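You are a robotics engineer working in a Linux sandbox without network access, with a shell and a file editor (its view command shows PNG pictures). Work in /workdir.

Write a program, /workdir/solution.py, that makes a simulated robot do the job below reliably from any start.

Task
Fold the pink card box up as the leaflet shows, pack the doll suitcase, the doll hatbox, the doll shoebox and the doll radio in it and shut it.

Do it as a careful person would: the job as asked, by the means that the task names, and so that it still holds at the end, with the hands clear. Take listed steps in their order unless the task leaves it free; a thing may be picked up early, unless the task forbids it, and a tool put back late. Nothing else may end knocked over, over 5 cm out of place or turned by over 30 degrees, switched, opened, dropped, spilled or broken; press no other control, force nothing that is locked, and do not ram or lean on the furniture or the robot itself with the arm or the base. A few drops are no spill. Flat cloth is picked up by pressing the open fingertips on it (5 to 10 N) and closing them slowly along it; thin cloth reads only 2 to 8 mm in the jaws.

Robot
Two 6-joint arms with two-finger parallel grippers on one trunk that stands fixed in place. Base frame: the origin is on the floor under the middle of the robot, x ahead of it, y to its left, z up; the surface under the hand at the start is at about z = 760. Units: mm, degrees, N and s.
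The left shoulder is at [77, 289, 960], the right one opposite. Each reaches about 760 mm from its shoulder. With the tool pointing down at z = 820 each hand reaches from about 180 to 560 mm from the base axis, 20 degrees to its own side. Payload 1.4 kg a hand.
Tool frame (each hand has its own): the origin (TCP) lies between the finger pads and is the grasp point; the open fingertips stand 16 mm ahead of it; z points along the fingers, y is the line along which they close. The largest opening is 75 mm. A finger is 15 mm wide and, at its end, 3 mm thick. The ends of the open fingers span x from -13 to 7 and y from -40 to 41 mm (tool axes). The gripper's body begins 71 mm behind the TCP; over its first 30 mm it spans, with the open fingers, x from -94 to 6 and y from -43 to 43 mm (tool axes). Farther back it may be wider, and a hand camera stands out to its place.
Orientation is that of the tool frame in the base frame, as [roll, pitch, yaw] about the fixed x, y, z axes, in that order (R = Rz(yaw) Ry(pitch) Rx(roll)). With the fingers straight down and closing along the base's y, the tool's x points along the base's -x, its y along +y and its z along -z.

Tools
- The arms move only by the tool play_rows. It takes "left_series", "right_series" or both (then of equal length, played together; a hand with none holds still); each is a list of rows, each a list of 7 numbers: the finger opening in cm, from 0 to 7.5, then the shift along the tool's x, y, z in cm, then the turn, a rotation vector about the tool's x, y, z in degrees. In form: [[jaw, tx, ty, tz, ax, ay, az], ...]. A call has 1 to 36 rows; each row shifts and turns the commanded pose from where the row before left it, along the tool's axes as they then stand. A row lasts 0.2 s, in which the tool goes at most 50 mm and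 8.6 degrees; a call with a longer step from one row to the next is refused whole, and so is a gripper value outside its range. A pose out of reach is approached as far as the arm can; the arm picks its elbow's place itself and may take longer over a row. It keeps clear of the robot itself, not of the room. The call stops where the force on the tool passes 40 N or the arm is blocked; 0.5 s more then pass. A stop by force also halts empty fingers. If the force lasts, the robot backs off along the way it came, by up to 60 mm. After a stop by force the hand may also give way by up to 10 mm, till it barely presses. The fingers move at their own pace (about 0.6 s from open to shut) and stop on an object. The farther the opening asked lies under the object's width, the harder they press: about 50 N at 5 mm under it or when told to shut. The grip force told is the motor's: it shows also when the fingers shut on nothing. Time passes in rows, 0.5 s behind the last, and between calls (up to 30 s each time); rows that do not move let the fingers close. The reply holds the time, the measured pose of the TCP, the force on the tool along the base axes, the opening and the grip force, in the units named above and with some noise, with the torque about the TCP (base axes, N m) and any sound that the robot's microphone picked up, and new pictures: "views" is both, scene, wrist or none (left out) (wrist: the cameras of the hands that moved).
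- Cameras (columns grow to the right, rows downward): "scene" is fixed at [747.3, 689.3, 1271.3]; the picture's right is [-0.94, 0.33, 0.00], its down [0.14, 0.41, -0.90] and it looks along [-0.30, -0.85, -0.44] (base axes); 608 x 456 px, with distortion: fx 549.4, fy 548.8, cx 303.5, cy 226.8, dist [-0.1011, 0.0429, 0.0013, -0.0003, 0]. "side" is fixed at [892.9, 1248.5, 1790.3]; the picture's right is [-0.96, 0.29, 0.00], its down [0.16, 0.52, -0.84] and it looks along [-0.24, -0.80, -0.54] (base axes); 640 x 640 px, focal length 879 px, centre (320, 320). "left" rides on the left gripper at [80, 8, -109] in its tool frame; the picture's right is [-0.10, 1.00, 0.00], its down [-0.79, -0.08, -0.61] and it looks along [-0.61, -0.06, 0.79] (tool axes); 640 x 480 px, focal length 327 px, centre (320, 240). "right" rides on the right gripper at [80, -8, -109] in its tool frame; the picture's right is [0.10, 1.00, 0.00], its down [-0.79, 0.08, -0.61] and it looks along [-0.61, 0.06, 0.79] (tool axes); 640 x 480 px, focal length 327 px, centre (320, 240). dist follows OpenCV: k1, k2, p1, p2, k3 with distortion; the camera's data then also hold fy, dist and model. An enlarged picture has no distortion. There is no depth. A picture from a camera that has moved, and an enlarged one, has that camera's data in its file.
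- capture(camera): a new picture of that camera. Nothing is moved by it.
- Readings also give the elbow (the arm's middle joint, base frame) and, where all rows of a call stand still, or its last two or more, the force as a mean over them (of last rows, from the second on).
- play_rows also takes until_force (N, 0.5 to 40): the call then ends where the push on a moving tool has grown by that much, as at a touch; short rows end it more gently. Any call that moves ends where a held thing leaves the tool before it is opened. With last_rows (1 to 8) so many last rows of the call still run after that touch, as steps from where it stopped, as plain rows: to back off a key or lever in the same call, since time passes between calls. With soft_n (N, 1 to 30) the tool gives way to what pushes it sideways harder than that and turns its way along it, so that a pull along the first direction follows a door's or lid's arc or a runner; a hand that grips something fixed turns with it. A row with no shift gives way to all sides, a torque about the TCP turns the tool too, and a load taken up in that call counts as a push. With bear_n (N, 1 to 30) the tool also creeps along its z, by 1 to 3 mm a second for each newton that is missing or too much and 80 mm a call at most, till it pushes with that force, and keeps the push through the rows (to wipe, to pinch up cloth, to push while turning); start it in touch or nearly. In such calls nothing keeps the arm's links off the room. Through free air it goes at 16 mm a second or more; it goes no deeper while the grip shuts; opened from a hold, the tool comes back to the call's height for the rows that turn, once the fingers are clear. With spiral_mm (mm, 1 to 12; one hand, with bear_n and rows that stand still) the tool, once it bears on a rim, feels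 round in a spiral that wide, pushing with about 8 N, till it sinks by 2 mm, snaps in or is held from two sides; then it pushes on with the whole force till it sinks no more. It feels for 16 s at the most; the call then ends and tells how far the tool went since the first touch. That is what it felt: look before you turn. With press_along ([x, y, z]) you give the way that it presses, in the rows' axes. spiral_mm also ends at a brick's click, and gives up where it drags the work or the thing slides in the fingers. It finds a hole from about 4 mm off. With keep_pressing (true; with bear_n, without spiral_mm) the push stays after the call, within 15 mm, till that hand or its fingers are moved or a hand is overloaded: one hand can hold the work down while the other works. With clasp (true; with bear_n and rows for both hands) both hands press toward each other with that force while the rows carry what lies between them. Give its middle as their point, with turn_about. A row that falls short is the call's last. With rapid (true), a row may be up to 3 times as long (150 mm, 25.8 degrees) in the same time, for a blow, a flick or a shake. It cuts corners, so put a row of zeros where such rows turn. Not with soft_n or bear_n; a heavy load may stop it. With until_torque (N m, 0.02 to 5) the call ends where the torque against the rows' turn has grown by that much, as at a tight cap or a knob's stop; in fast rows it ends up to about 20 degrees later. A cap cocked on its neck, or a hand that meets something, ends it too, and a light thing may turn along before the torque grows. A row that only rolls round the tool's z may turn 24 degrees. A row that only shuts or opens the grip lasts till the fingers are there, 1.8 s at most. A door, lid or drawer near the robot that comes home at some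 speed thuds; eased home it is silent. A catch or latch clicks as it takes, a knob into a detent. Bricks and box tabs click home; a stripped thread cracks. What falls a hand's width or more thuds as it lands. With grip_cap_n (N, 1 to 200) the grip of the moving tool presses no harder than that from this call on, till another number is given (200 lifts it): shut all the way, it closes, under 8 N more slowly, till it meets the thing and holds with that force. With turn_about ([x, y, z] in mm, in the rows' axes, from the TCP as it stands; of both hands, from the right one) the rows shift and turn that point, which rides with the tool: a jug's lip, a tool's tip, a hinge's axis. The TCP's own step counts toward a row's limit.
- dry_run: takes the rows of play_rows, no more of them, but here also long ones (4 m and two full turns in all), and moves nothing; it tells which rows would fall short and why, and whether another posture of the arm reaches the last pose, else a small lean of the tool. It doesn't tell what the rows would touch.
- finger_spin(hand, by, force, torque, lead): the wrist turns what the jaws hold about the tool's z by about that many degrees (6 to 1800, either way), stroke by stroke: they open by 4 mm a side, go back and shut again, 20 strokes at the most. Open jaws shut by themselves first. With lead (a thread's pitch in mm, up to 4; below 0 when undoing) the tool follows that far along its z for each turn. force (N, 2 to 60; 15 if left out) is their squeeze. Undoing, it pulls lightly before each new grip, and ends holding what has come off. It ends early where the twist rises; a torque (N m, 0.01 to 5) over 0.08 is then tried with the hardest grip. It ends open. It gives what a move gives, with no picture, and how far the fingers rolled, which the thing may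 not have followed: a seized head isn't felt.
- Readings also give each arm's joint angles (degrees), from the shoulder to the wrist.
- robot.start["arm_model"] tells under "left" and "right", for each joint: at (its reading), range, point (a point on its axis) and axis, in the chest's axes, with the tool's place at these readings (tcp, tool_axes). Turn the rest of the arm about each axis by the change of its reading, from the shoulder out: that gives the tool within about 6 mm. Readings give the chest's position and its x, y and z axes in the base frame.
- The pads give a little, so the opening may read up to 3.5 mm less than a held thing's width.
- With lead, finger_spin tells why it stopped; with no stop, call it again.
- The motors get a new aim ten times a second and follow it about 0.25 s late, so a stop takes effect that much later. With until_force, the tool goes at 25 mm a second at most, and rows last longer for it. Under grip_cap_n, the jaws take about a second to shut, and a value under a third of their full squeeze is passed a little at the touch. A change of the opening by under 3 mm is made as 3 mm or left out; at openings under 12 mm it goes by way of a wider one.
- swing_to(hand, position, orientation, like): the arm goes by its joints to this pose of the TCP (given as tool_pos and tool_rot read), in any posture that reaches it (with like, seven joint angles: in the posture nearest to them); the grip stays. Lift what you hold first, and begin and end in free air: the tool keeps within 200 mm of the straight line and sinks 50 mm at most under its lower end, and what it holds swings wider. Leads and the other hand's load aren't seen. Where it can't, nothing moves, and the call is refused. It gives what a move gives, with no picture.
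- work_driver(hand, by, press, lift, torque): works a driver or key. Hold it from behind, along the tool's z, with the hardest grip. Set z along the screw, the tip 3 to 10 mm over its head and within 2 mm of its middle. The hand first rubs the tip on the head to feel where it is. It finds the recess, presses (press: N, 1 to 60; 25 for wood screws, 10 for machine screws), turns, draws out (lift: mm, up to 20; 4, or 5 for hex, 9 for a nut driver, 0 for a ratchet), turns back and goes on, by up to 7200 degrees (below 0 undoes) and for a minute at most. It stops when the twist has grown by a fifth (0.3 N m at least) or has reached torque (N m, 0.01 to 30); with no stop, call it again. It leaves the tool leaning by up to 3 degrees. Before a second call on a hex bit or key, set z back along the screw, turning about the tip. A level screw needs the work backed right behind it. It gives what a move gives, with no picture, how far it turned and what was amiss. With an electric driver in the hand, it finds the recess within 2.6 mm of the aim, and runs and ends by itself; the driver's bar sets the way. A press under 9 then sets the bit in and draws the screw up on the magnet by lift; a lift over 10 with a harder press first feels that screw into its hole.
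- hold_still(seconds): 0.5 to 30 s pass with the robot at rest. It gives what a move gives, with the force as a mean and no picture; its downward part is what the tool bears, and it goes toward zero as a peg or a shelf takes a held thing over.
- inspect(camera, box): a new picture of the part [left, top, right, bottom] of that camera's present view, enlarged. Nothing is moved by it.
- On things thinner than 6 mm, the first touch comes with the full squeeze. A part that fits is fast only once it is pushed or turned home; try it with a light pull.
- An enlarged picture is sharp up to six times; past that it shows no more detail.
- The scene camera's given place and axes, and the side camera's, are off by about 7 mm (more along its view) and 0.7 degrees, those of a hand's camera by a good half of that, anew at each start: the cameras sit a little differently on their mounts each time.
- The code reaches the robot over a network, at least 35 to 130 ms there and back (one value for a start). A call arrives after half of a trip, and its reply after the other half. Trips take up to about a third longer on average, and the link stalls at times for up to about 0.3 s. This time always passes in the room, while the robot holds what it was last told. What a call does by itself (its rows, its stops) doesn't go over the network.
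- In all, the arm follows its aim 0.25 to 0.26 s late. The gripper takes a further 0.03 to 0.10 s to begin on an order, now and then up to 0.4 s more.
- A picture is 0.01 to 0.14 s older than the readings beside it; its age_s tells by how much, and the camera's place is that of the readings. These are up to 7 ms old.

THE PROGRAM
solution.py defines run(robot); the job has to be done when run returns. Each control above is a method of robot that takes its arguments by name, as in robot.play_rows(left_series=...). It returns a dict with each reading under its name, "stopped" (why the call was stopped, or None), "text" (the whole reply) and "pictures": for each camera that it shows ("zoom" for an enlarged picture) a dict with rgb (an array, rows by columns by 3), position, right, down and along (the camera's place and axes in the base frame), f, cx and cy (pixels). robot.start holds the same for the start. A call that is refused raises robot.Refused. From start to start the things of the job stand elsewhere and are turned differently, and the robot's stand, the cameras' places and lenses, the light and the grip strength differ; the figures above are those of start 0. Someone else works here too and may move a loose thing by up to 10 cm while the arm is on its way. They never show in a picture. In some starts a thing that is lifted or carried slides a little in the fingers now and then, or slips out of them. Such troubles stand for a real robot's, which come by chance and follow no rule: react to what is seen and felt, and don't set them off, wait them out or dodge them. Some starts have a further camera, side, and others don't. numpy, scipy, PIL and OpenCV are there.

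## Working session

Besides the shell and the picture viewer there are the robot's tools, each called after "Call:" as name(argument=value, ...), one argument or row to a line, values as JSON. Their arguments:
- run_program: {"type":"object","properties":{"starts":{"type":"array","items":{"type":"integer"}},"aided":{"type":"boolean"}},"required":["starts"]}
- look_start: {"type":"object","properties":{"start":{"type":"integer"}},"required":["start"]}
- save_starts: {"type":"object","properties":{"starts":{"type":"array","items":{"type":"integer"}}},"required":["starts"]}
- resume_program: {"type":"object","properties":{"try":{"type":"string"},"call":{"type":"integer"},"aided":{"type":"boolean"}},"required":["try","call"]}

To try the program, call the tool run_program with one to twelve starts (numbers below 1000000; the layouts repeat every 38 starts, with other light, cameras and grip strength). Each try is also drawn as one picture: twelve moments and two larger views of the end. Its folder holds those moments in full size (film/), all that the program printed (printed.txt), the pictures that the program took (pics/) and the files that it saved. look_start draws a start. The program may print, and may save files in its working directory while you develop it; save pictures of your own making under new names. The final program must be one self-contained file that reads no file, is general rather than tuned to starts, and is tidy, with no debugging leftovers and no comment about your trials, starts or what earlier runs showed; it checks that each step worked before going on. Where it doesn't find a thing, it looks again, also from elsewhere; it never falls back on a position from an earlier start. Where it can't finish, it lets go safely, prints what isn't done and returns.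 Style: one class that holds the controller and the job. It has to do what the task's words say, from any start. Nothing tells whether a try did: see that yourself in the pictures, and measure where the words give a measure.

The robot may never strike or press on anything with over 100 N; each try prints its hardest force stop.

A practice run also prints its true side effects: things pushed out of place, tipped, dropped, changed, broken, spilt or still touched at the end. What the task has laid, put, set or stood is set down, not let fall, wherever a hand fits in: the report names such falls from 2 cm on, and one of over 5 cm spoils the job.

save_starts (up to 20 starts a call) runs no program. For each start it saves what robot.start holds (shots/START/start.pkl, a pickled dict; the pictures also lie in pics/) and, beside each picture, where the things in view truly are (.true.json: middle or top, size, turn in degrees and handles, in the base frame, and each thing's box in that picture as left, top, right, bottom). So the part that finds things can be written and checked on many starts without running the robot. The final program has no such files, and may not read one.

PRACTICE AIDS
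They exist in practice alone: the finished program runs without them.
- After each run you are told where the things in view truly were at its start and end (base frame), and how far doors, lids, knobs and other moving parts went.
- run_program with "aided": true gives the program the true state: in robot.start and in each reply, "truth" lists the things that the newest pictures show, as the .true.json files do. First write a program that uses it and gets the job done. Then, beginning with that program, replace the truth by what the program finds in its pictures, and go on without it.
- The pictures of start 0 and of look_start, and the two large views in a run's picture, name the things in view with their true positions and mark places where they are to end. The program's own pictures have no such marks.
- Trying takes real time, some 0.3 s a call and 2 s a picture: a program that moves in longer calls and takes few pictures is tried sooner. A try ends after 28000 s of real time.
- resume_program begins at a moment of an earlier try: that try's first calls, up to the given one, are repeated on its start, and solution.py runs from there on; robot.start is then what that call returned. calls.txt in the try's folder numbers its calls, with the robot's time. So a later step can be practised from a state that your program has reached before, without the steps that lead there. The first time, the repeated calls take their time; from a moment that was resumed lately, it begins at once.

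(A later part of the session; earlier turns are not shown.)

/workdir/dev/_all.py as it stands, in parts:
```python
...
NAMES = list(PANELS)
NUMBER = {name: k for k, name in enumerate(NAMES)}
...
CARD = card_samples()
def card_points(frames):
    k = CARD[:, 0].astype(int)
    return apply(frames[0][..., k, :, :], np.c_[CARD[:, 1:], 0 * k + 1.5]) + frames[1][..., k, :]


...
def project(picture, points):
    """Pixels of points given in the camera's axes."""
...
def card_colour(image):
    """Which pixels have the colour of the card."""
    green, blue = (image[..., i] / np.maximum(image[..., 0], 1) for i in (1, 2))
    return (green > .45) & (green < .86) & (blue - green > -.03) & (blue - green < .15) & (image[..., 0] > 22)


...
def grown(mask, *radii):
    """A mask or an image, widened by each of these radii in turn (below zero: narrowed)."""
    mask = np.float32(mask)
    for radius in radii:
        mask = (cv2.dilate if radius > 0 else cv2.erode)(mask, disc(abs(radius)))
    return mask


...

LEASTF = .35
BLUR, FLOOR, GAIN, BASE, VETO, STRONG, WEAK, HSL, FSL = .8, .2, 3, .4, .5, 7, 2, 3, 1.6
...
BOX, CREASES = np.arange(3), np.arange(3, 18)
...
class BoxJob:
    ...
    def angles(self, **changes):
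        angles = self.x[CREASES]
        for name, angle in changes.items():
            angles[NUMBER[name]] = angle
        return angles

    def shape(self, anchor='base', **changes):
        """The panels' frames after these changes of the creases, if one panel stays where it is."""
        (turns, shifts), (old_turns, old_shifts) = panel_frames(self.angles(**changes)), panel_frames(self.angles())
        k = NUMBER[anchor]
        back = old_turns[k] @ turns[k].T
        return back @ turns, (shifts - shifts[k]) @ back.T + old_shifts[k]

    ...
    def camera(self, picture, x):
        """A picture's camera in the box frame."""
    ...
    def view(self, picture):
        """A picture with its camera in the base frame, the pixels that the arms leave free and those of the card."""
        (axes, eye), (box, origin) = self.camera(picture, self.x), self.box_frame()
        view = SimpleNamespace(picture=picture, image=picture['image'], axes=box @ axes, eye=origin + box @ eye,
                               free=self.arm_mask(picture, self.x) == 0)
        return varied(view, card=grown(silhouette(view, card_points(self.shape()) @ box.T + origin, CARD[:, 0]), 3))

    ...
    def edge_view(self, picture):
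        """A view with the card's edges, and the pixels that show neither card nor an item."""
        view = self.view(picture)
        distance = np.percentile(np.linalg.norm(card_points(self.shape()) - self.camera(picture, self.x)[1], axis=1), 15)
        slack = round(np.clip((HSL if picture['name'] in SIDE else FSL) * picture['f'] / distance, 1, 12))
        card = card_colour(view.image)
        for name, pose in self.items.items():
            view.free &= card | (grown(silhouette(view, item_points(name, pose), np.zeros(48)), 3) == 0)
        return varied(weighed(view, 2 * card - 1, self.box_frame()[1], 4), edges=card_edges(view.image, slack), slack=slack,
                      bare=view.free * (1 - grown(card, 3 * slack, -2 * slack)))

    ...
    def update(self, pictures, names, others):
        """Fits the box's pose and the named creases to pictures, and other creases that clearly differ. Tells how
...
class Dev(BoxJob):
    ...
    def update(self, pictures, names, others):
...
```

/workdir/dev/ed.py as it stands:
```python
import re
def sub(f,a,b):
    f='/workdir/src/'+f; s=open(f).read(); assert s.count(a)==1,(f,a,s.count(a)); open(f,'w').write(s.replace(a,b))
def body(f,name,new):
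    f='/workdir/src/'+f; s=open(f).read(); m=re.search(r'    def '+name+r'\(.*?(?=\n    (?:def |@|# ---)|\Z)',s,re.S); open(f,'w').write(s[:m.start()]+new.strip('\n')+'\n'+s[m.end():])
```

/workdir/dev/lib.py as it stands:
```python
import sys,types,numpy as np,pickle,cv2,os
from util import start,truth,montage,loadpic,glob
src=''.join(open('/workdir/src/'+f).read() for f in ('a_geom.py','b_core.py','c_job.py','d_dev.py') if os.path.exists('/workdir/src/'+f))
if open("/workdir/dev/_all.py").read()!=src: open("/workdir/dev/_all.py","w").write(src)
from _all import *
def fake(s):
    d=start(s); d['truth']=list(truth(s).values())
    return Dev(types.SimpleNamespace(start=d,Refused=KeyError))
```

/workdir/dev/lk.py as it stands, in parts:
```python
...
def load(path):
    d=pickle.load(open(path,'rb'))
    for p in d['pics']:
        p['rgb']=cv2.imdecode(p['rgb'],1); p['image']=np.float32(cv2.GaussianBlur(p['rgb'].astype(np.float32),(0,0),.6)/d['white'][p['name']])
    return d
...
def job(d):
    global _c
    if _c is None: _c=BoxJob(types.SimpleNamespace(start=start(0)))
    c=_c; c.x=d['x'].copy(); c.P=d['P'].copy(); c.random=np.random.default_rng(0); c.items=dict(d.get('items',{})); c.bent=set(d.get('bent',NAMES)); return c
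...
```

```bash
cd /workdir/src; sed -n 761,1060p c_job.py; cat d_dev.py
```

```text
            if (abs(self.items[name] - pose)[:3] > [20, 20, 15]).any():
                raise Moved(f'the {name} has moved')
            places, axes = pick()
            self.follow(hand, places[0], axes, step=6)
        offset = self.lead(hand, [.35 * places[0] + .65 * places[1]], [0 * Z], TIP)
        self.lead(hand, places[1:], [0 * Z], TIP, offset=offset)
        if self.tool(hand)[0][2] < places[1, 2] + 6:
            self.clamp(hand, 0, 14)
        if not holding():
            self.clamp(hand, min(self.opening(hand) + 8, 75))
            self.follow(hand, places[0], step=8)
            self.spot(name, hand)
            raise Trouble(f'the fingers missed the {name}')
        try:
            self.follow(hand, [places[1] + 20 * Z, places[0]], step=7)
            self.bring({hand: (q[0], 0)}, margin=20)
            self.confirm()
            set_down(move.places, move.axes)
        except Trouble:
            if holding():
                places, axes = pick()
                self.bring({hand: (self.joints(hand, places[0], axes)[0], 0)}, margin=20)
                set_down(places, axes)
            else:
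                self.fallen.add(name)
                self.withdraw()
                self.seek(name)
            raise
        self.fallen.discard(name)
        self.put(name, move.foot, move.yaw)
        self.spot(name, hand)

    # ------------------------------------------------------------ making room

    def wall_grips(self, shapes):
        """Moves in which a hand takes the box by a wall that stands, and goes with it through these shapes."""
        return [self.grip(name, shapes, 65) for name in ('sideL', 'sideR', 'front') if self.angle(name) > 70]

    def within_reach(self, poses, moves, count=90):
        """For each hand and pose of the box, roughly how many variants of these moves it can do."""
        found = {hand: np.zeros(len(poses)) for hand in SIDE}
        for move in moves:
            keep, axes = self.random.permutation(len(move.merit))[:8 * count], np.broadcast_to(move.axes, move.places.shape + (3,))
            keys = np.unique(np.linspace(1, len(move.jaws) - 1, 4).round().astype(int))
            for k in keys:
                balls = hand_balls(round(move.jaws[k]))
                centres = move.places[keep, k, None] + balls[:, :3] @ np.swapaxes(axes[keep, k], 1, 2)
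                gaps = self.card_gaps(centres, balls[:, 3] + LOOSE[:len(balls)], move.shapes[k], move.skip)
                keep = keep[np.min([gap + 4.5 * (name in move.touch) for name, gap in gaps.items()], 0) > 1.5]
            places, axes = move.places[keep[:count]], axes[keep[:count]]
            for hand in getattr(move, 'hands', SIDE):
                pose, number = np.indices((len(poses), len(places))).reshape(2, -1)
                for k in keys:
                    turns = about(Z, poses[:, 2])[pose]
                    place, tool = apply(turns, places[number, k]) + np.c_[poses[pose, :2], 0 * pose + TABLE], turns @ axes[number, k]
                    good = inverse(hand, place, tool)[1] > 9
                    for *centre, radius in BULK:
                        good[good] = self.field[cells(place[good] + tool[good] @ centre)] > radius
                    pose, number = pose[good], number[good]
                found[hand] += np.bincount(pose, np.exp(.25 * move.merit[keep[number]]), len(poses))
        return found

    def chances(self, poses, moves):
        """For each pose of the box, a rough chance that the arms can do one of these moves."""
        def chance(*moves, count=90):
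            return {hand: found / (found + 1.5) for hand, found in self.within_reach(poses, moves, count).items()}

        def with_help(move):
            helps = [chance(*self.holds(move), count=50)] + [chance(move.sequel) for _ in range(hasattr(move, 'sequel'))]
            both = [able * np.prod([other[OTHER[hand]] for other in helps], 0) for hand, able in chance(move).items()]
            return np.max(both, 0) * self.card_clear(poses, move)

        if not moves or hasattr(moves[0], 'anywhere'):
            return np.ones(len(poses))
        return np.max([with_help(move) for move in moves] if hasattr(moves[0], 'region') else list(chance(*moves).values()), 0)

    def ways(self, stride, tilt):
        """A lattice of poses of the box, with so many mm between them, and what it costs to slide it to each."""
        points, lifted = card_points(self.shape()), card_points(tilted(self.shape(), tilt))
        middle = (points.max(0) + points.min(0)) / 2 * [1, 1, 0]
        steps = np.stack(np.meshgrid(*[np.arange(-16, 17) * stride] * 2, np.arange(0, 360, stride / 1.8), indexing='ij'), -1)
        poses = (self.x[BOX] + steps).reshape(-1, 3)
        poses[:, :2] += (about(Z, self.x[2]) @ middle - about(Z, poses[:, 2]) @ middle)[:, :2]
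        origin = np.ravel_multi_index((16, 16, 0), steps.shape[:3])
        room, near = np.full(len(poses), -1.), np.arange(len(poses))
        hits = (self.room_gaps(in_room(self.x[None, BOX], lifted)) == 0).sum()
        for every in (23, 5, 1):
            near = near[at_poses(lambda places: (self.field[cells(places)] == 0).sum(1), poses[near], lifted[::every]) <= hits]
        room[near] = at_poses(lambda places: (gaps := self.room_gaps(places)).min(1) - (gaps == 0).sum(1), poses[near], lifted)
        near = near[room[near] >= -hits]
        feet = in_room(poses[near], np.c_[PANELS['base'][3] * .8, np.zeros(4)])
        room[near] = np.minimum(room[near], self.table[cells(feet[..., :2])].min(1))
        grips = sum(self.within_reach(poses[near], self.wall_grips([]), 40).values())
        toll = np.full(len(poses), np.inf)
        toll[near] = (np.maximum(22 - room[near], 0) / 5) ** 3 + 12 / (grips + .01)
        toll, cost = toll.reshape(steps.shape[:3]), np.full(steps.shape[:3], np.inf)
        cost.flat[origin], strides = 0, np.linalg.norm(np.indices((3, 3, 3)) - 1, axis=0)
        for _ in range(45):
            cost = np.minimum(cost, ndimage.grey_erosion(cost, structure=-strides, mode='wrap') + toll)
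        return poses, cost

    def make_room(self, groups):
        """Slides the box to a pose in which a step of the first group can be done, and as many later steps as may be.
        Tilted on its front edge, its lid clears low things; where room is short, the lid may come to lie on one."""
        self.unpin()
        covering = (self.field[cells(in_room(self.x[None, BOX], card_points(self.shape())))] == 0).sum() > 5
        usual = 7 if self.angle('front') > 70 else 5 * covering
        for stride, tilt, lift in ((18., usual, 0), (9., usual, 0), (12., usual, 0), (12., max(usual, 6), 20), (9., max(usual, 4), 20)):
            poses, cost = self.ways(stride, tilt)
            node = self.best_place(groups, poses, cost, lift)
            if node is not None:
                return self.slide(poses[self.way_back(cost, node)], tilt)
        raise Trouble('the box has no place where the arms reach it')

    def best_place(self, groups, poses, cost, lift):
        """The pose of a lattice in which the most steps can be done in a row, if there is one."""
        near = np.nonzero((cost.ravel() < 900) & (cost.ravel() > 0))[0]
        room = at_poses(lambda places: np.minimum(self.room_gaps(places), self.table[cells(places[..., :2])] + 15).min(1),
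                        poses[near], np.maximum(card_points(self.shape()), np.where(CARD[:, 2:] > 60, [-999, -999, lift], -999)))
        merit, chance, job = np.minimum(room, 30) / 15 - cost.flat[near] / 60, np.minimum(room / 8, 1), self.supposing()
        for group in groups:
            keep = np.argsort(-merit - 6 * chance)[:1200]
            near, merit, chance = near[keep], merit[keep], chance[keep]
            if chance.max(initial=0) < .05:
                break
            for rank, row in enumerate(-np.sort([-job.chances(poses[near], step.moves(job)) for step in group], 0)):
                chance = chance * row
                merit = merit + chance + (np.log(chance + 1e-9) if group is groups[0] and rank == 0 else 0)
            job = job.supposing(**{name: angle for step in group for name, angle in step.after.items()})
        best = 0, None
        for _ in range(min(10, len(near))):
            node = near[merit.argmax()]
            best = max(best, (self.supposing(poses[node]).steps_in_reach(groups), node), key=lambda pair: pair[0])
            if best[0] >= min(sum(map(len, groups)), (chance > .3).sum() * 99 + len(groups[0])):
                break
            merit -= 3 * np.exp(-(((poses[near] - poses[node]) / [40, 40, 15]) ** 2).sum(1))
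        return best[1]

    def steps_in_reach(self, groups):
        """How many steps can be done in a row where the box stands."""
        job, count = self, 0
        for group in groups:
            able = [job.can(step) for step in group]
            count += sum(able)
            if not all(able):
                break
            job = job.supposing(**{name: angle for step in group for name, angle in step.after.items()})
        return count

    def can(self, step):
        try:
            return bool(self.choose(step.moves(self)))
        except OutOfReach:
            return False

    @staticmethod
    def way_back(cost, node):
        """The lattice's poses on the cheapest way to one of them."""
        way, moves = [node], np.indices((3, 3, 3)).reshape(3, -1) - 1
        while cost.flat[way[0]] > 0:
            around = np.ravel_multi_index(np.array(np.unravel_index(way[0], cost.shape))[:, None] + moves, cost.shape, mode='wrap')
            way.insert(0, around[np.where(around == way[0], np.inf, cost.flat[around] + np.linalg.norm(moves, axis=0)).argmin()])
        return way[1:]

    def shift_box(self, pose):
        """Takes it that the box has come to a pose, with the items in it."""
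        frames = {name: self.item_frame(name) for name in self.items if self.packed(name)}
        self.x[BOX] = pose
        for name, (axes, foot) in frames.items():
            self.put(name, foot, atan2(axes[1, 0], axes[0, 0]))

    def slide(self, poses, tilt):
        """Slides the box through poses on the table, as far as one grip goes at a time."""
        while len(poses):
            (axes, origin), frames = self.box_frame(), self.shape()
            steps = [(np.eye(3), 0 * Z)] + [(axes.T @ new, (place - origin) @ axes) for new, place in map(self.box_frame, poses)]

            def grips(count):
                shapes = [(step, tilted(frames, tilt)) for step in steps[:count + 1]] + [(steps[count], frames)]
                return self.wall_grips([(swing @ turns, shifts @ swing.T + shift) for (swing, shift), (turns, shifts) in shapes])

            reached = [np.cumprod(self.joints(hand, move.places[:500], move.axes[:500])[1] > 9, 1).sum(1) - 3
                       for move in grips(len(poses)) for hand in SIDE]
            for count in range(np.clip(np.sort(np.ravel(reached))[-15], 1, len(poses)), 0, -1):
                try:
                    hand, move = self.arrange(grips(count))
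                    break
                except OutOfReach:
                    continue
            else:
                raise Trouble('no hand can slide the box on')
            self.take(hand, move)
            self.follow(hand, move.places[2:], move.axes[2:], step=8)
            self.shift_box(poses[count - 1])
            poses = poses[count:]
            self.let_go(hand)
            self.doubt(BOX, [8, 8, 3])
            self.look()

    # ------------------------------------------------------------ the job

    def steps(self):
        """The job, in groups of steps. The steps of a group may be taken in any order, unless one needs another."""
        def task(name, done, moves, action, needs=None, **after):
            return SimpleNamespace(name=name, done=done, moves=moves, action=action, needs=needs, after=after, tries=0, passed=False)

        def fold(name, least, rest, moves, action, title='', **more):
            def done():
                step.passed = self.angle(name) >= (.75 * least if step.passed else least)
                return step.passed or any(map(self.packed, self.items))

            step = task(name + title, done, lambda job: moves(job, step.tries), action, name + ' ajar' if not title else None, **{name: rest}, **more)
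            return step

        def ajar(name):
            return fold(name, 4.5, 10, lambda job, tries: job.ajar_moves(name, tries), self.set_ajar, ' ajar')

        def pack(name):
            return task(name, lambda: self.packed(name) and name not in self.fallen, lambda job: job.pack_moves(name),
                        lambda moves, _: (self.rake if moves and hasattr(moves[0], 'way') else self.carry)(moves))

        sides = [fold(name, 76, 90, lambda job, _, name=name: [job.edge_stroke(name, 176, 32)], self.fold_flat) for name in ('sideL', 'sideR')]
        ears = [fold(name, 78, 90, lambda job, _, name=name: [job.ear_move(name)], self.fold_ear) for name in ('rearL', 'rearR', 'earL', 'earR')]
        roll = task('front wall', lambda: self.clicks > 1 and self.angle('front') > 75, lambda job: [job.tab_move() if job.angle('front') > 80 else job.roll_move()],
                    self.roll_front, 'front ajar', front=90, top=81, inner=99)
        wings = [fold(name, 86, 95, lambda job, _, name=name: [job.edge_stroke(name, 176, 15, 8)], self.fold_flat) for name in ('wingL', 'wingR')]
        flap = fold('flap', 42, 55, lambda job, tries: [job.edge_stroke('flap', 108 + 8 * tries)], self.fold_flat)
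        back = task('back wall', lambda: self.angle('back') > (12 if self.angle('lid') < 42 else 73), lambda job: job.back_moves(),
                    self.break_back, back=28, lid=2)
        lid = task('lid', lambda: self.angle('back') + self.angle('lid') > 175,
                   lambda job: [job.press_move() if job.angle('back') + job.angle('lid') > 165 else job.lid_move()],
                   lambda moves, tries: (self.shut_lid if hasattr(moves[0], 'sequel') else self.press_lid)(moves, tries), back=90, lid=90)
        return [sides + [ajar('sideL'), ajar('sideR')], ears, [ajar('front'), roll],
                wings + [flap, ajar('wingL'), ajar('wingR'), ajar('flap')], [back], [pack(name) for name in ITEMS], [lid]]

    def advance(self, groups):
        """Takes a step of the first group, or moves the box so that one can be taken."""
        for step in 3 * sorted(groups[0], key=lambda step: step.tries):
            if step.tries == 5:
                raise GivenUp(f'the {step.name} did not come right')
            with suppress(OutOfReach):
                self.trace('STEP', step.name)
                self.unsure = list(step.after)
                step.action(step.moves(self), step.tries)
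                step.tries += 1
                if step.done():
                    self.failed = {hand: [] for hand in SIDE}
                return
        self.unsure = []
        self.make_room(groups)

    def withdraw(self):
        """Lets go and lifts the hands off the work."""
        hold, self.hold = self.hold, None
        for hand in sorted(SIDE, key=lambda hand: bool(hold) and hand == hold.hand):
            if self.tool(hand)[0][2] < 90 or self.clearance(hand, self.reading(hand), self.opening(hand), skip=('arm',)) < 3:
                with suppress(Stopped):
                    self.follow(hand, self.stay(hand))
                    place, axes = self.tool(hand)
                    if self.opening(hand) > 2:
                        self.clamp(hand, min(self.opening(hand) + 18, 75))
                    self.follow(hand, [place + 12 * (Z - axes[:, 2]), place + 60 * Z - 25 * axes[:, 2]], step=7)

    def work(self):
        """Takes the steps until all are done. One that has come undone is taken again."""
        def to_do():
            left = [[step for step in group if not step.done()] for group in groups]
            names = [step.name for group in left for step in group]
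            return [part for group in left for later in (False, True) if (part := [step for step in group if (step.needs in names) == later])]

        groups, troubles, upset = [], 0, False
        try:
            self.look_around()
            groups = self.steps()
            for _ in range(90):
                try:
                    if upset:
                        self.withdraw()
                        self.look(**{name: self.angle(name) for name in self.unsure})
                        upset = False
                    if not to_do():
                        break
                    self.advance(to_do())
                except Trouble as trouble:
                    print(trouble)
                    troubles, upset = troubles + (.3 if isinstance(trouble, Moved) else 1), True
                    if troubles > 10:
                        raise GivenUp('too much goes wrong') from trouble
        except (GivenUp, Trouble) as trouble:
            print(trouble)
            self.withdraw()
        with suppress(Trouble):
            self.unpin()
            self.bring({hand: (PARK, 75) for hand in SIDE})
        left = [step.name for group in to_do() for step in group] if groups else ['everything']
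        print('not done: ' + ', '.join(left) if left else 'the box is folded, packed and shut')


import pickle, time, os, inspect, traceback
np.set_printoptions(precision=1, suppress=True, linewidth=220)
TRUE = {'front': 'front wall', 'top': 'wall top', 'inner': 'inner wall', 'back': 'back wall', 'lid': 'lid', 'flap': 'lid flap',
        'sideR': 'right side', 'sideL': 'left side', 'earR': 'right front ear', 'earL': 'left front ear',
        'rearR': 'right back ear', 'rearL': 'left back ear', 'wingR': 'right lid wing', 'wingL': 'left lid wing'}
T0 = time.time()


def slim(p):
    return {k: (cv2.imencode('.png', v)[1] if k == 'rgb' else v) for k, v in p.items() if k != 'image'}


class Spy:
    def __init__(self, robot, job):
        self.robot, self.job, self.start, self.Refused = robot, job, robot.start, robot.Refused

    def __getattr__(self, name):
        def call(**k):
            r = getattr(self.robot, name)(**k); j = self.job
            j.calls += 1
            if name != 'dry_run': j.take_truth(r)
            if name == 'play_rows':
                ex = [l for l in r['text'].split('\n') if l and not l.startswith(('t:', 'left_', 'right_', 'chest', 'stops so far')) and 'joints allow' not in l]
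                if ex: j.say('   !!', j.calls, [e[:130] for e in ex], loud=False)
            return r
        return call


class Dev(BoxJob):
    record, quiet = True, True

    def __init__(self, robot):
        self.tr, self.calls, self.looks, self.shown = {}, 0, 0, {}
        super().__init__(Spy(robot, self))
        self.take_truth(robot.start)

    def say(self, *a, loud=False):
        with open('log.txt', 'a') as f: print(*a, file=f)
        if loud or not self.quiet: print(*a)

    def trace(self, *a):
        self.say('     ', *a)

    def take_truth(self, reply):
        self.fresh = {t['name'].replace('pink card box', '').strip(): t for t in reply.get('truth', [])}
        self.tr.update(self.fresh)

    def ta(self):
        out = []
        for n, m in TRUE.items():
            if m in self.tr and abs(self.tr[m]['now'] - self.shown.get(n, 0)) > .9:
                self.shown[n] = self.tr[m]['now']; out.append(f"{n}={self.shown[n]:.0f}")
        if '' in self.tr and abs(self.tb() - self.shown.get('box', 0)).max() > 1.5:
            self.shown['box'] = self.tb(); out.append(f'box {self.tb()}')
        return ' '.join(out)

    def tb(self):
        t = self.tr['']; return np.array([*t['centre'][:2], t['yaw']])

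    def true_angles(self):
        return np.array([self.tr[TRUE[n]]['now'] if TRUE.get(n) in self.tr else self.angle(n) for n in NAMES])

    def status(self, hand, tag='', tip=(0, 0, 15)):
        p, R = self.tool(hand); g, G = self.tool(hand, self.goal[hand])
        F = self.box_frame()[0].T @ np.array(self.reply[hand + '_contact_force'])
        self.say(f'{self.calls:3d} {tag} tip', p + R @ tip, 'err', p + R @ tip - g - G @ tip, 'F', F, 'w', self.opening(hand), self.ta(), f"t={self.reply['t']:.0f}/{time.time() - T0:.0f}")

    def follow(self, hand, places, axes=None, jaws=None, forces=0., tip=(0, 0, 15), step=4):
        who = inspect.stack()[1].function
        try: super().follow(hand, places, axes, jaws, forces, tip, step)
        finally: self.status(hand, hand[0] + ' ' + who, tip)

    def choose(self, moves):
        t = time.time(); r = super().choose(moves); h, m, q, hold = r
        if inspect.stack()[1].function != 'can':
            self.say('   chose', h, 'q', q[1], f'lean {acos(-m.axes[1][2, 2]):.0f}', 'at', m.places[1], 'hold', hold and (hold.places[1], round(acos(-hold.axes[1][2, 2]))), f'{time.time() - t:.0f}s')
        return r

    def update(self, pictures, names, others):
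        self.looks += 1
        if self.record:
            pickle.dump(dict(x=self.x, P=self.P, names=names, others=others, items=self.items, clicks=self.clicks, bent=self.bent, pics=[slim(p) for p in pictures], true=self.true_angles(), tb=self.tb() if '' in self.tr else None, white=self.white,
                             who=[f.function for f in inspect.stack()[2:4]], calls=self.calls), open(f'look{self.looks:03d}.pkl', 'wb'))
        if not hasattr(self, 'tb0') and '' in self.tr: self.tb0 = self.x[BOX] - self.tb()
        quality, doubtful = super().update(pictures, names, others)
        wrong = [f'{n}:{a:.0f}/{b:.0f}' for n, a, b in zip(NAMES, self.angles(), self.true_angles()) if abs(a - b) > 4 or n in names]
        self.say(f'   look {self.looks} n{len(pictures)} q{100 * quality:.0f}', doubtful or '', 'off', (self.x[BOX] - self.tb() - self.tb0 + 180) % 360 - 180 if '' in self.tr else self.x[BOX], *wrong, self.ta())
        return quality, doubtful

    def fit_item(self, name, views, pose, reach=45):
        ok = super().fit_item(name, views, pose, reach); t = self.tr.get('doll ' + name)
        if t and name in self.items and self.table is not None:
            self.say('   item', name, ok, self.items[name], 'off', self.items[name][:2] - t['centre'][:2], round((self.items[name][2] - t['yaw'] + 90) % 180 - 90), 'z', t['centre'][2], 'tilt', t.get('tilt'))
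            if self.record and len(views) == 1: pickle.dump(dict(x=self.x, P=self.P, pics=[slim(views[0].picture)], white=self.white, name=name, pose=pose, t=t, items=self.items), open(f'spot{self.calls:03d}.pkl', 'wb'))
        return ok

    def settle(self, poses, pictures):
        if self.record:
            pickle.dump(dict(x=self.x, P=self.P, poses=poses, white=self.white, tb=self.tb() if '' in self.tr else None), open('survey.pkl', 'wb'))
            for k, p in enumerate(pictures): pickle.dump(slim(p), open(f'sv{k:02d}.pkl', 'wb'))
        ok = super().settle(poses, pictures)
        if '' in self.tr: self.say('   settled off', ok, (self.x[BOX] - self.tb() + 180) % 360 - 180)
        return ok

    def slide(self, poses, tilt):
        self.say('   slide from', self.x[BOX], 'to', poses[-1], 'tilt', tilt, 'in', len(poses)); super().slide(poses, tilt)

    def advance(self, groups):
        self.save(f'at{self.calls:03d}.pkl')
        if self.reply['t'] > 2900: raise GivenUp('DEV TIME')
        self.say(f'ADVANCE call {self.calls}', [s.name for s in groups[0]])
        try: super().advance(groups)
        except Trouble as e: self.say('TROUBLE', e); raise

    def save(self, name):
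        if not self.record: return
        keep = {k: getattr(self, k) for k in ('x', 'P', 'aim', 'goal', 'jaw', 'items', 'calls', 'tr', 'force', 'hold', 'tb0', 'white', 'clicks', 'looks', 'fallen', 'bent', 'home') if hasattr(self, k)}
        pickle.dump(keep, open(name, 'wb'))
        if not os.path.exists('room.pkl'):
            pickle.dump(dict(heights=np.float16(self.heights), table=np.float32(self.table), fixed={n: slim(p) | dict(rgb=np.zeros(p['rgb'].shape[:2] + (0,))) for n, p in self.fixed.items()}), open('room.pkl', 'wb'))

    def vantage(self, names, pictures):
        self.say('   vantage', names); return super().vantage(names, pictures)

    def load(self, folder, call):
        self.__dict__.update(pickle.load(open(f'{folder}/at{call:03d}.pkl', 'rb'))); self.__dict__.update(pickle.load(open(f'{folder}/room.pkl', 'rb')))
        self.field = distance_field(np.float32(self.heights)); self.take_truth(self.reply); self.look_around = lambda: None

    def go(self):
        try: self.work()
        except Exception: print(traceback.format_exc()[-900:])
        print(f"t={self.reply['t']:.0f} real {time.time() - T0:.0f} cpu {time.process_time():.0f}")
```

```bash
cd /workdir/dev; cat lk.py; echo ------; cat lv.py; echo -----; cat lv2.py; echo ----; cat st.sh; cat sh.sh; df -h /workdir | tail -1; du -sh /workdir/runs
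```

```text
from lib import *
import sys
def folder(run,s): return glob.glob(f'/workdir/runs/{run}*_start{s}')[0]
def load(path):
    d=pickle.load(open(path,'rb'))
    for p in d['pics']:
        p['rgb']=cv2.imdecode(p['rgb'],1); p['image']=np.float32(cv2.GaussianBlur(p['rgb'].astype(np.float32),(0,0),.6)/d['white'][p['name']])
    return d
_c=None
def job(d):
    global _c
    if _c is None: _c=BoxJob(types.SimpleNamespace(start=start(0)))
    c=_c; c.x=d['x'].copy(); c.P=d['P'].copy(); c.random=np.random.default_rng(0); c.items=dict(d.get('items',{})); c.bent=set(d.get('bent',NAMES)); return c
def overlay(c,p,x=None,z=1.3):
    x=c.x if x is None else x
    im=cv2.resize(p['rgb'],None,fx=z,fy=z,interpolation=cv2.INTER_CUBIC); axes,eye=c.camera(p,x); fr=panel_frames(x[CREASES])
    def px(P):
        s=(P-eye)@axes; return np.int32(((project(p,s)+.5)*z-.5)*8),s[...,2]>20
    for k,n in enumerate(NAMES):
        o=PANELS[n][3]; o=np.concatenate([np.linspace(a,b,int(np.linalg.norm(b-a)/4)+2) for a,b in zip(o,np.roll(o,-1,0))])
        P=np.c_[o,0*o[:,0]+1.5]@fr[0][k].T+fr[1][k]; u,ok=px(P); ok&=~card_between(fr,eye,P,np.full(len(P),k),.98)
        for a in u[ok]: cv2.circle(im,a.tolist(),6,(0,255,0),-1,cv2.LINE_AA,3)
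    for h in SIDE:
        pl,t=c.tool(h,p['joints'][h],x)
        for side in (1,-1):
            F=finger_points(side,p['openings'][h])@t.T+pl; u,ok=px(F)
            if ok.all():
                for j in (0,3): cv2.polylines(im,[np.ascontiguousarray(u[:,j])],False,(255,255,0),1,cv2.LINE_AA,3)
    return im
if __name__=='__main__':
    d=load(f'{folder(sys.argv[1],sys.argv[2])}/look{int(sys.argv[3]):03d}.pkl'); c=job(d)
    if len(sys.argv)>4: c.x[CREASES]=d['true']
    print(d['who'],d['names'],'true',d['true'].round(),'sd',np.sqrt(np.diag(c.P))[[0,1,2]].round(2))
    for h in SIDE: print(h,c.x[ARM[h]].round(1))
    montage([cv2.resize(overlay(c,p,z=720/p['rgb'].shape[1]),(720,540)) for p in d['pics']],2,'/workdir/m1.png')
------
from lk import *
import re
k=[NUMBER[n] for n in ('back','lid','flap')]
for f in sorted(glob.glob("/workdir/runs/080_start"+sys.argv[1])):
    o=[]
    for p in sorted(glob.glob(f+'/look*.pkl'))[-int(sys.argv[2]):]:
        d=pickle.load(open(p,'rb'))
        if d['who'][0]=='advance' and 'lid' in d['others'] and not d['names'] and 'flap' in d['others']:
            d=load(p); c=job(d); c.clicks=2; c.trace=lambda *a:None; c.x[CREASES]=c.angles(back=89,lid=64)
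            q,db=c.update(d['pics'],['lid'],['flap']); a=c.angles()[k]; t=d['true'][k]
            o.append(f"{a[0]+a[1]-89:.0f}/{t[0]+t[1]-89:.0f} f{a[2]:.0f}/{t[2]:.0f}{'?'*len(db)}")
        if d['who'][0]=='shut_lid' and d['names']==['flap']:
            d=load(p); c=job(d); c.clicks=2; c.trace=lambda *a:None
            q,db=c.update(d['pics'],['flap'],[]); a=c.angles()[k]; t=d['true'][k]
            o.append(f"[{p[-7:-4]} {a[0]+a[1]-89:.0f}/{t[0]+t[1]-89:.0f} F{a[2]:.0f}/{t[2]:.0f}{'?'*len(db)}]")
    print(f[-2:],' | '.join(o))
-----
from lk import *
k=[NUMBER[n] for n in ('back','lid','flap')]
for n in map(int,sys.argv[2:]):
    d=load(f'/workdir/runs/080_start{sys.argv[1]}/look{n:03d}.pkl'); c=job(d); c.clicks=2; c.trace=lambda *a:None; c.x[CREASES]=c.angles(back=89,lid=64)
    q,db=c.update(d['pics'],['lid'],['flap']); print(n,c.angles()[k].round(),d['true'][k].round(),db,c.margins,[p['name'] for p in d['pics']])
----
#!/bin/bash
# steps really taken, with sim time
for d in /workdir/runs/$1_start*; do echo -n "${d##*start}: "; awk '/STEP/{n=$2 substr($3,1,1); new=1} /slide from/{printf "SL%s ", $NF; new=0} /chose/&&new{printf "%s ", n; new=0} /item /&&new{printf "%s ", substr(n,1,4); new=0} /TROUBLE/{printf "!%s_%s_%s ", $3,$4,$5} match($0,/t=[0-9]+/){t=substr($0,RSTART+2,RLENGTH-2)+0; if(int(t/400)>k){k=int(t/400); printf "[%d] ", t}}' $d/log.txt | tr ' ' '\n' | uniq -c | awk '{printf "%s%s ", $2, ($1>1? "*" $1 : "")}'; echo; done
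#!/bin/bash
# sh.sh RUN START 'pattern' before after [nth]
f=$(ls -d /workdir/runs/$1_start$2)/log.txt; n=$(grep -n "$3" $f | sed -n "${6:-1}p" | cut -d: -f1)
sed -n "$((n-$4>0?n-$4:1)),$((n+$5))p" $f | grep -v "miss \|ADVANCE" | uniq | sed -e 's/  */ /g' -e 's/t=\([0-9]*\)\/[0-9]*$/t\1/' -e 's/\[ /[/g' -e 's/\.[0-9]\b//g' -e 's/\. / /g' -e 's/\.\]/]/g' -e 's/array//' | cut -c1-${W:-170}
/dev/vda        252G   13G   69G  16% /
11G	/workdir/runs
```

```bash
cd /workdir/dev; cat lib.py | head -40; ./sh.sh 080 44 'look 48 ' 6 6; python - <<'E'
from lk import *
d=load('/workdir/runs/080_start44/look048.pkl'); c=job(d); c.x[CREASES]=d['true']
for p in d['pics']:
    axes,eye=c.camera(p,c.x); fr=c.shape()
    for n in ('wingR','lid','wingL'):
        k=NUMBER[n]; pts=card_points(fr)[CARD[:,0]==k]; pts=pts.mean(0)+.5*(pts-pts.mean(0))
        u=project(p,(pts-eye)@axes).astype(int); ok=(u>0).all(1)&(u<p['rgb'].shape[1::-1]).all(1)
        if ok.any(): print(p['name'],n,np.median(p['rgb'][u[ok,1],u[ok,0]],0),d['white'][p['name']].round(2),card_colour(p['image'])[u[ok,1],u[ok,0]].mean().round(2))
E
```

```text
import sys,types,numpy as np,pickle,cv2,os
from util import start,truth,montage,loadpic,glob
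src=''.join(open('/workdir/src/'+f).read() for f in ('a_geom.py','b_core.py','c_job.py','d_dev.py') if os.path.exists('/workdir/src/'+f))
if open("/workdir/dev/_all.py").read()!=src: open("/workdir/dev/_all.py","w").write(src)
from _all import *
def fake(s):
    d=start(s); d['truth']=list(truth(s).values())
    return Dev(types.SimpleNamespace(start=d,Refused=KeyError))
736 r slide tip [48 -8 21] err [0 -5 0] F [3 -0 1] w 2 box [467 -306 43] t1175
739 r let_go tip [-98 14 64] err [-2 -2 0] F [-0 0 -1] w 35 t1178
 look 47 n4 q32 off [-4 -0 -0 ] wingR:56/96 
 STEP wingL
 chose right q [4 10 148 19 82 49] lean 10 at [-109 204 19] hold (([20, 196, 18]), 34) 2s
 look 48 n4 q30 off [-4 -0 -0] wingR:57/96 
755 l lead tip [13 197 14] err [-0 0 2] F [1 0 0] w 0 t1201
757 l pin tip [13 204 -2] err [-0 8 -3] F [5 2 22] w 0 t1203
759 r fold_flat tip [-135 198 -0] err [-4 -2 -0] F [-0 -0 3] w 60 t1205
761 r fold_flat tip [-82 194 24] err [5 -6 -1] F [-5 1 1 ] w 30 wingL=125 t1211
763 r squash tip [-69 192 21] err [6 -1 -0] F [-2 1 3] w 30 wingL=136 t1212
scene wingR [238. 200. 194.] [1.  1.  0.9] 0.52
scene lid [223.  181.  173.5] [1.  1.  0.9] 0.65
scene wingL [209. 145. 136.] [1.  1.  0.9] 1.0
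side wingR [245. 211. 211.] [1. 1. 1.] 0.34
side lid [157. 115. 115.] [1. 1. 1.] 0.81
side wingL [88. 83. 77.] [1. 1. 1.] 0.24
left wingR [87. 44. 46.] [1.  1.  0.9] 1.0
left lid [220. 154. 150.] [1.  1.  0.9] 1.0
left wingL [241. 170. 164.] [1.  1.  0.9] 1.0
right wingR [43. 29. 30.] [1.1 1.  0.9] 0.95
right lid [173.5 118.5 116. ] [1.1 1.  0.9] 0.95
right wingL [208. 143. 137.] [1.1 1.  0.9] 1.0
```

```bash
cd /workdir/dev; for f in a_geom b_core c_job; do cp ../src/$f.py ${f}_old17.py; done; cat > rg.py <<'E'
from lk import *
import _all, re
def colour2(image):
    green, blue = (image[..., i] / np.maximum(image[..., 0], 1) for i in (1, 2))
    return (green > .45) & (green < np.interp(image[..., 0], [215, 250], [.86, .94])) & (blue - green > -.03) & (blue - green < .15) & (image[..., 0] > 22)
colour1=_all.card_colour
def test(path,variants):
    d=load(path); out=[]
    for v in variants:
        _all.card_colour=v
        c=job(d); c.clicks=d['clicks']; c.trace=lambda *a:None
        q,db=c.update(d['pics'],d['names'],d['others'])
        bad=[f'{n}:{a:.0f}/{b:.0f}' for n,a,b in zip(NAMES,c.angles(),d['true']) if abs(a-b)>12 and n in (*d['names'],*d['others'])]
        out.append(f"q{100*q:.0f} {' '.join(bad)} {'?'*len(db)}")
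    print(path.split('start')[1],d['who'][0],' | '.join(out),flush=True)
if __name__=='__main__':
    for n in sys.argv[2:]: test(f'/workdir/runs/080_start{sys.argv[1]}/look{int(n):03d}.pkl',(colour1,colour2))
E
grep -h "look .*wing.:" /workdir/runs/080_start44/log.txt | cut -c1-90 | head -30; python rg.py 44 44 45 46 47 48
```

```text
   look 12 n4 q50  off [-2.2  1.6  0.2] sideR:8/9 wingR:1/8 
   look 37 n4 q47  off [-3.7  2.3  0.5] wingR:8/8 
   look 41 n3 q49  off [-5.4  2.8  0.2] wingR:96/96 
   look 43 n4 q50  off [-5.2  2.5  0.2] wingL:8/8 
   look 47 n4 q32  off [-4.7 -0.2 -0. ] wingR:56/96 
   look 48 n4 q30  off [-4.7 -0.2 -0.1] wingR:57/96 
   look 49 n3 q31  off [-4.5 -0.2 -0.1] wingR:57/96 wingL:96/96 
   look 50 n4 q31  off [-4.7 -0.3 -0.1] wingR:57/96 
   look 51 n4 q31  off [-5.5 -0.2  0.7] flap:9/9 wingR:57/96 
   look 52 n4 q33  off [-5.7 -0.3  0.7] wingR:58/96 rearR=94
   look 53 n3 q21  off [-5.8 -0.   0.6] flap:55/53 wingR:56/96 
   look 54 n4 q31  off [-5.7  0.2  0.7] wingR:56/96 
   look 57 n4 q33  off [-3.8  2.9 -0.3] rearL:86/92 wingL:65/96 
   look 58 n4 q29  off [-3.8  3.  -0.3] wingR:103/96 wingL:62/96 
   look 59 n4 q33  off [-3.8  3.  -0.3] wingR:103/96 wingL:62/96 
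   look 60 n4 q33  off [-5.7  1.9  0.4] wingR:102/96 
   look 61 n4 q31  off [-5.8  1.9  0.4] wingR:102/96 
   look 62 n4 q26  off [-5.   0.6  0.5] flap:59/53 wingR:107/96 
   look 63 n4 q29  off [-5.1  0.7  0.5] wingR:106/96 
   look 66 n4 q35  off [-3.1  2.1  0. ] wingR:102/96 wingL:56/96 
   look 67 n4 q32  off [-3.   2.3 -0. ] wingR:102/96 wingL:56/96 
   look 70 n4 q23  off [-5.7  0.5  0. ] wingR:56/96 wingL:100/95 
   look 72 n4 q25  off [-5.6  0.4 -0.1] wingR:95/96 
44/look044.pkl arrange q46   | q46  
44/look045.pkl slide q42   | q42  
44/look046.pkl arrange q40   | q40  
44/look047.pkl slide q31 wingR:56/96  | q35 wingR:58/96 
44/look048.pkl arrange q30   | q35  
```

```bash
cd /workdir/dev; python lk.py 080 44 47 t
```

```text
['slide', 'slide'] [] true [ 0. 90. 80. 99. -0.  0.  0. 92. 90. 95. 96. 92. 90. 93.  8.] sd [8.3 8.3 3. ]
left [ 1.   1.4 -0.4 -3.5  1.4  0.6 -0.2  0.9  0.9  0.1 -0.1 -0.  -6.8 12.9  4.1  0.4 -0.9]
right [-1.3  1.  -0.3  1.4 -2.6  0.8  1.2  0.9 -2.2 -0.2  0.3  0.4  4.9  7.  -3.4 -0.2 -1. ]
```

View /workdir/m1.png

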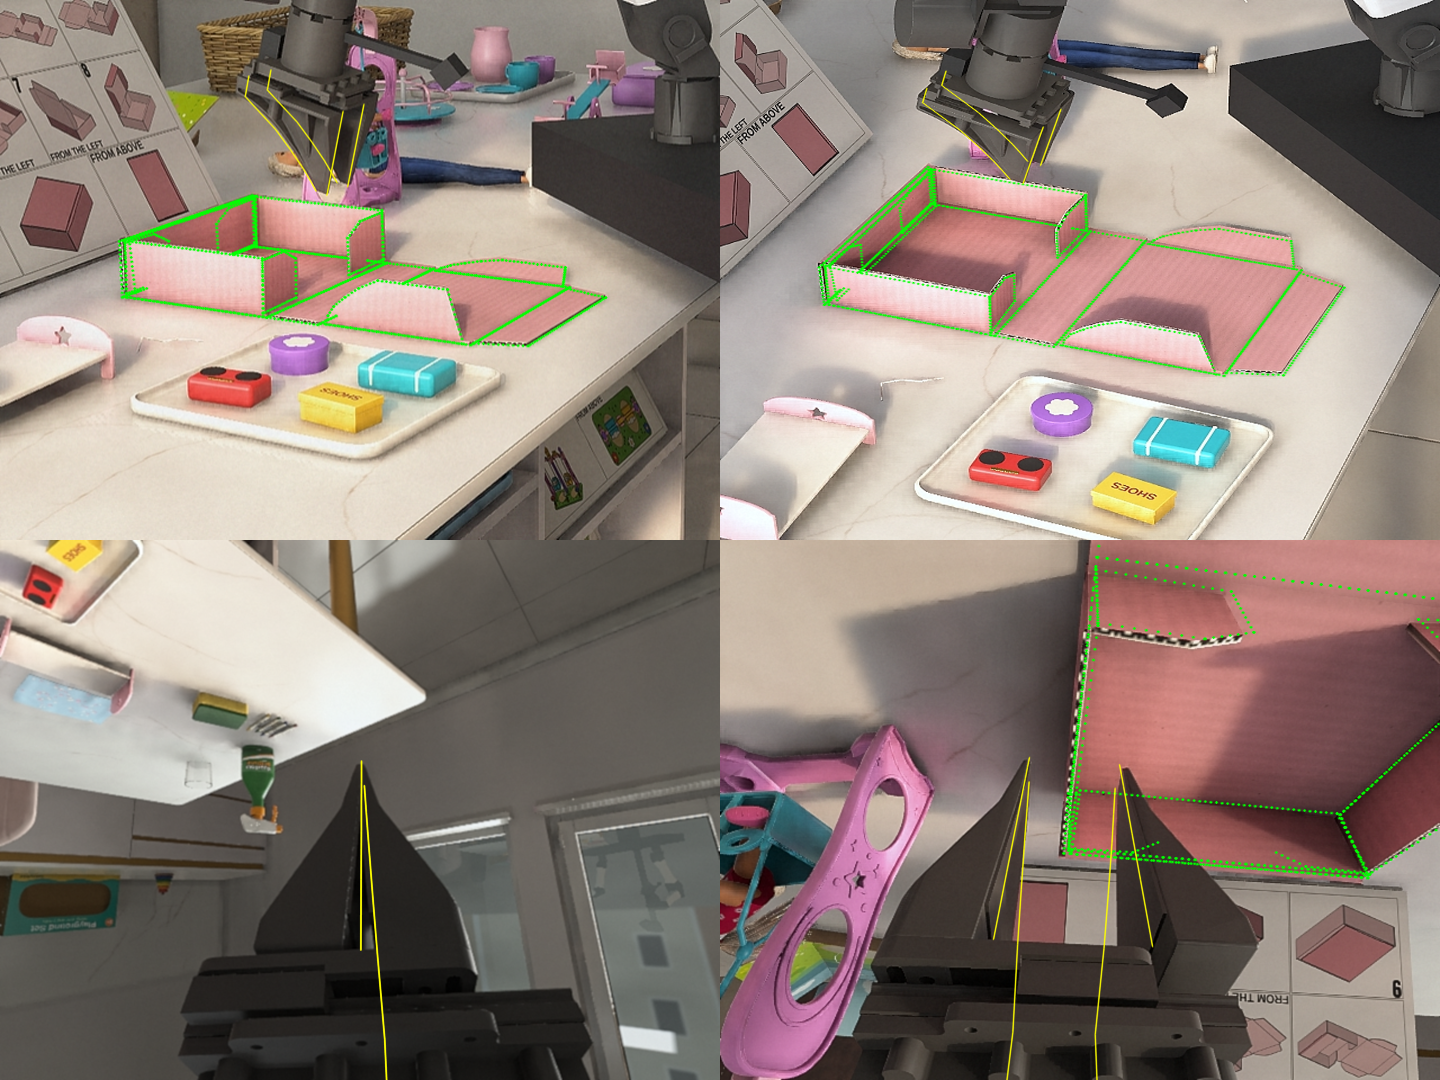

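```bash
cd /workdir/dev; python - <<'E'
from ed import *
sub('a_geom.py','''    """Which pixels have the colour of the card."""''','''    """Which pixels have the colour of the card, which pales in bright light."""''')
sub('a_geom.py','''    return (green > .45) & (green < .86) & (blue - green > -.03) & (blue - green < .15) & (image[..., 0] > 22)''',
'''    palest = np.clip(.86 + (image[..., 0] - 215) / 440, .86, .94)
    return (green > .45) & (green < palest) & (blue - green > -.03) & (blue - green < .15) & (image[..., 0] > 22)''')
sub('b_core.py','''bare=view.free * (1 - grown(card, 3 * slack, -2 * slack)))''','''bare=view.free * (1 - grown(card, 3 * slack, -2 * slack)) * (view.image[..., 0] < WHITE))''')
sub('a_geom.py','LEASTF = .35','LEASTF, WHITE = .35, 235')
E
cat > rg.py <<'E'
from lk import *
import _all, re
def colour1(image):
    green, blue = (image[..., i] / np.maximum(image[..., 0], 1) for i in (1, 2))
    return (green > .45) & (green < .86) & (blue - green > -.03) & (blue - green < .15) & (image[..., 0] > 22)
colour2=_all.card_colour
def test(path,variants):
    d=load(path); out=[]
    for v,w in variants:
        _all.card_colour=v; _all.WHITE=w
        c=job(d); c.clicks=d['clicks']; c.trace=lambda *a:None
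        q,db=c.update(d['pics'],d['names'],d['others'])
        bad=[f'{n}:{a:.0f}/{b:.0f}' for n,a,b in zip(NAMES,c.angles(),d['true']) if abs(a-b)>12 and n in (*d['names'],*d['others'])]
        out.append(f"q{100*q:.0f} {' '.join(bad)} {'?'*len(db)}")
    print(path.split('start')[1],d['who'][0],' | '.join(out),flush=True)
if __name__=='__main__':
    for n in sys.argv[2:]: test(f'/workdir/runs/080_start{sys.argv[1]}/look{int(n):03d}.pkl',((colour1,999),(colour2,999),(colour2,235)))
E
time python rg.py 44 47 57 66 70 62
```

```text
44/look047.pkl slide q31 wingR:56/96  | q35 wingR:58/96  | q38  
44/look057.pkl slide q32   | q40   | q40  
44/look066.pkl slide q34 wingL:56/96  | q40 wingL:56/96  | q40 wingL:56/96 
44/look070.pkl slide q23 wingR:56/96  | q30 wingR:56/96  | q31 wingR:56/96 
44/look062.pkl slide q25   | q31   | q32  
real	0m32.332s
user	0m34.292s
sys	0m0.330s
```

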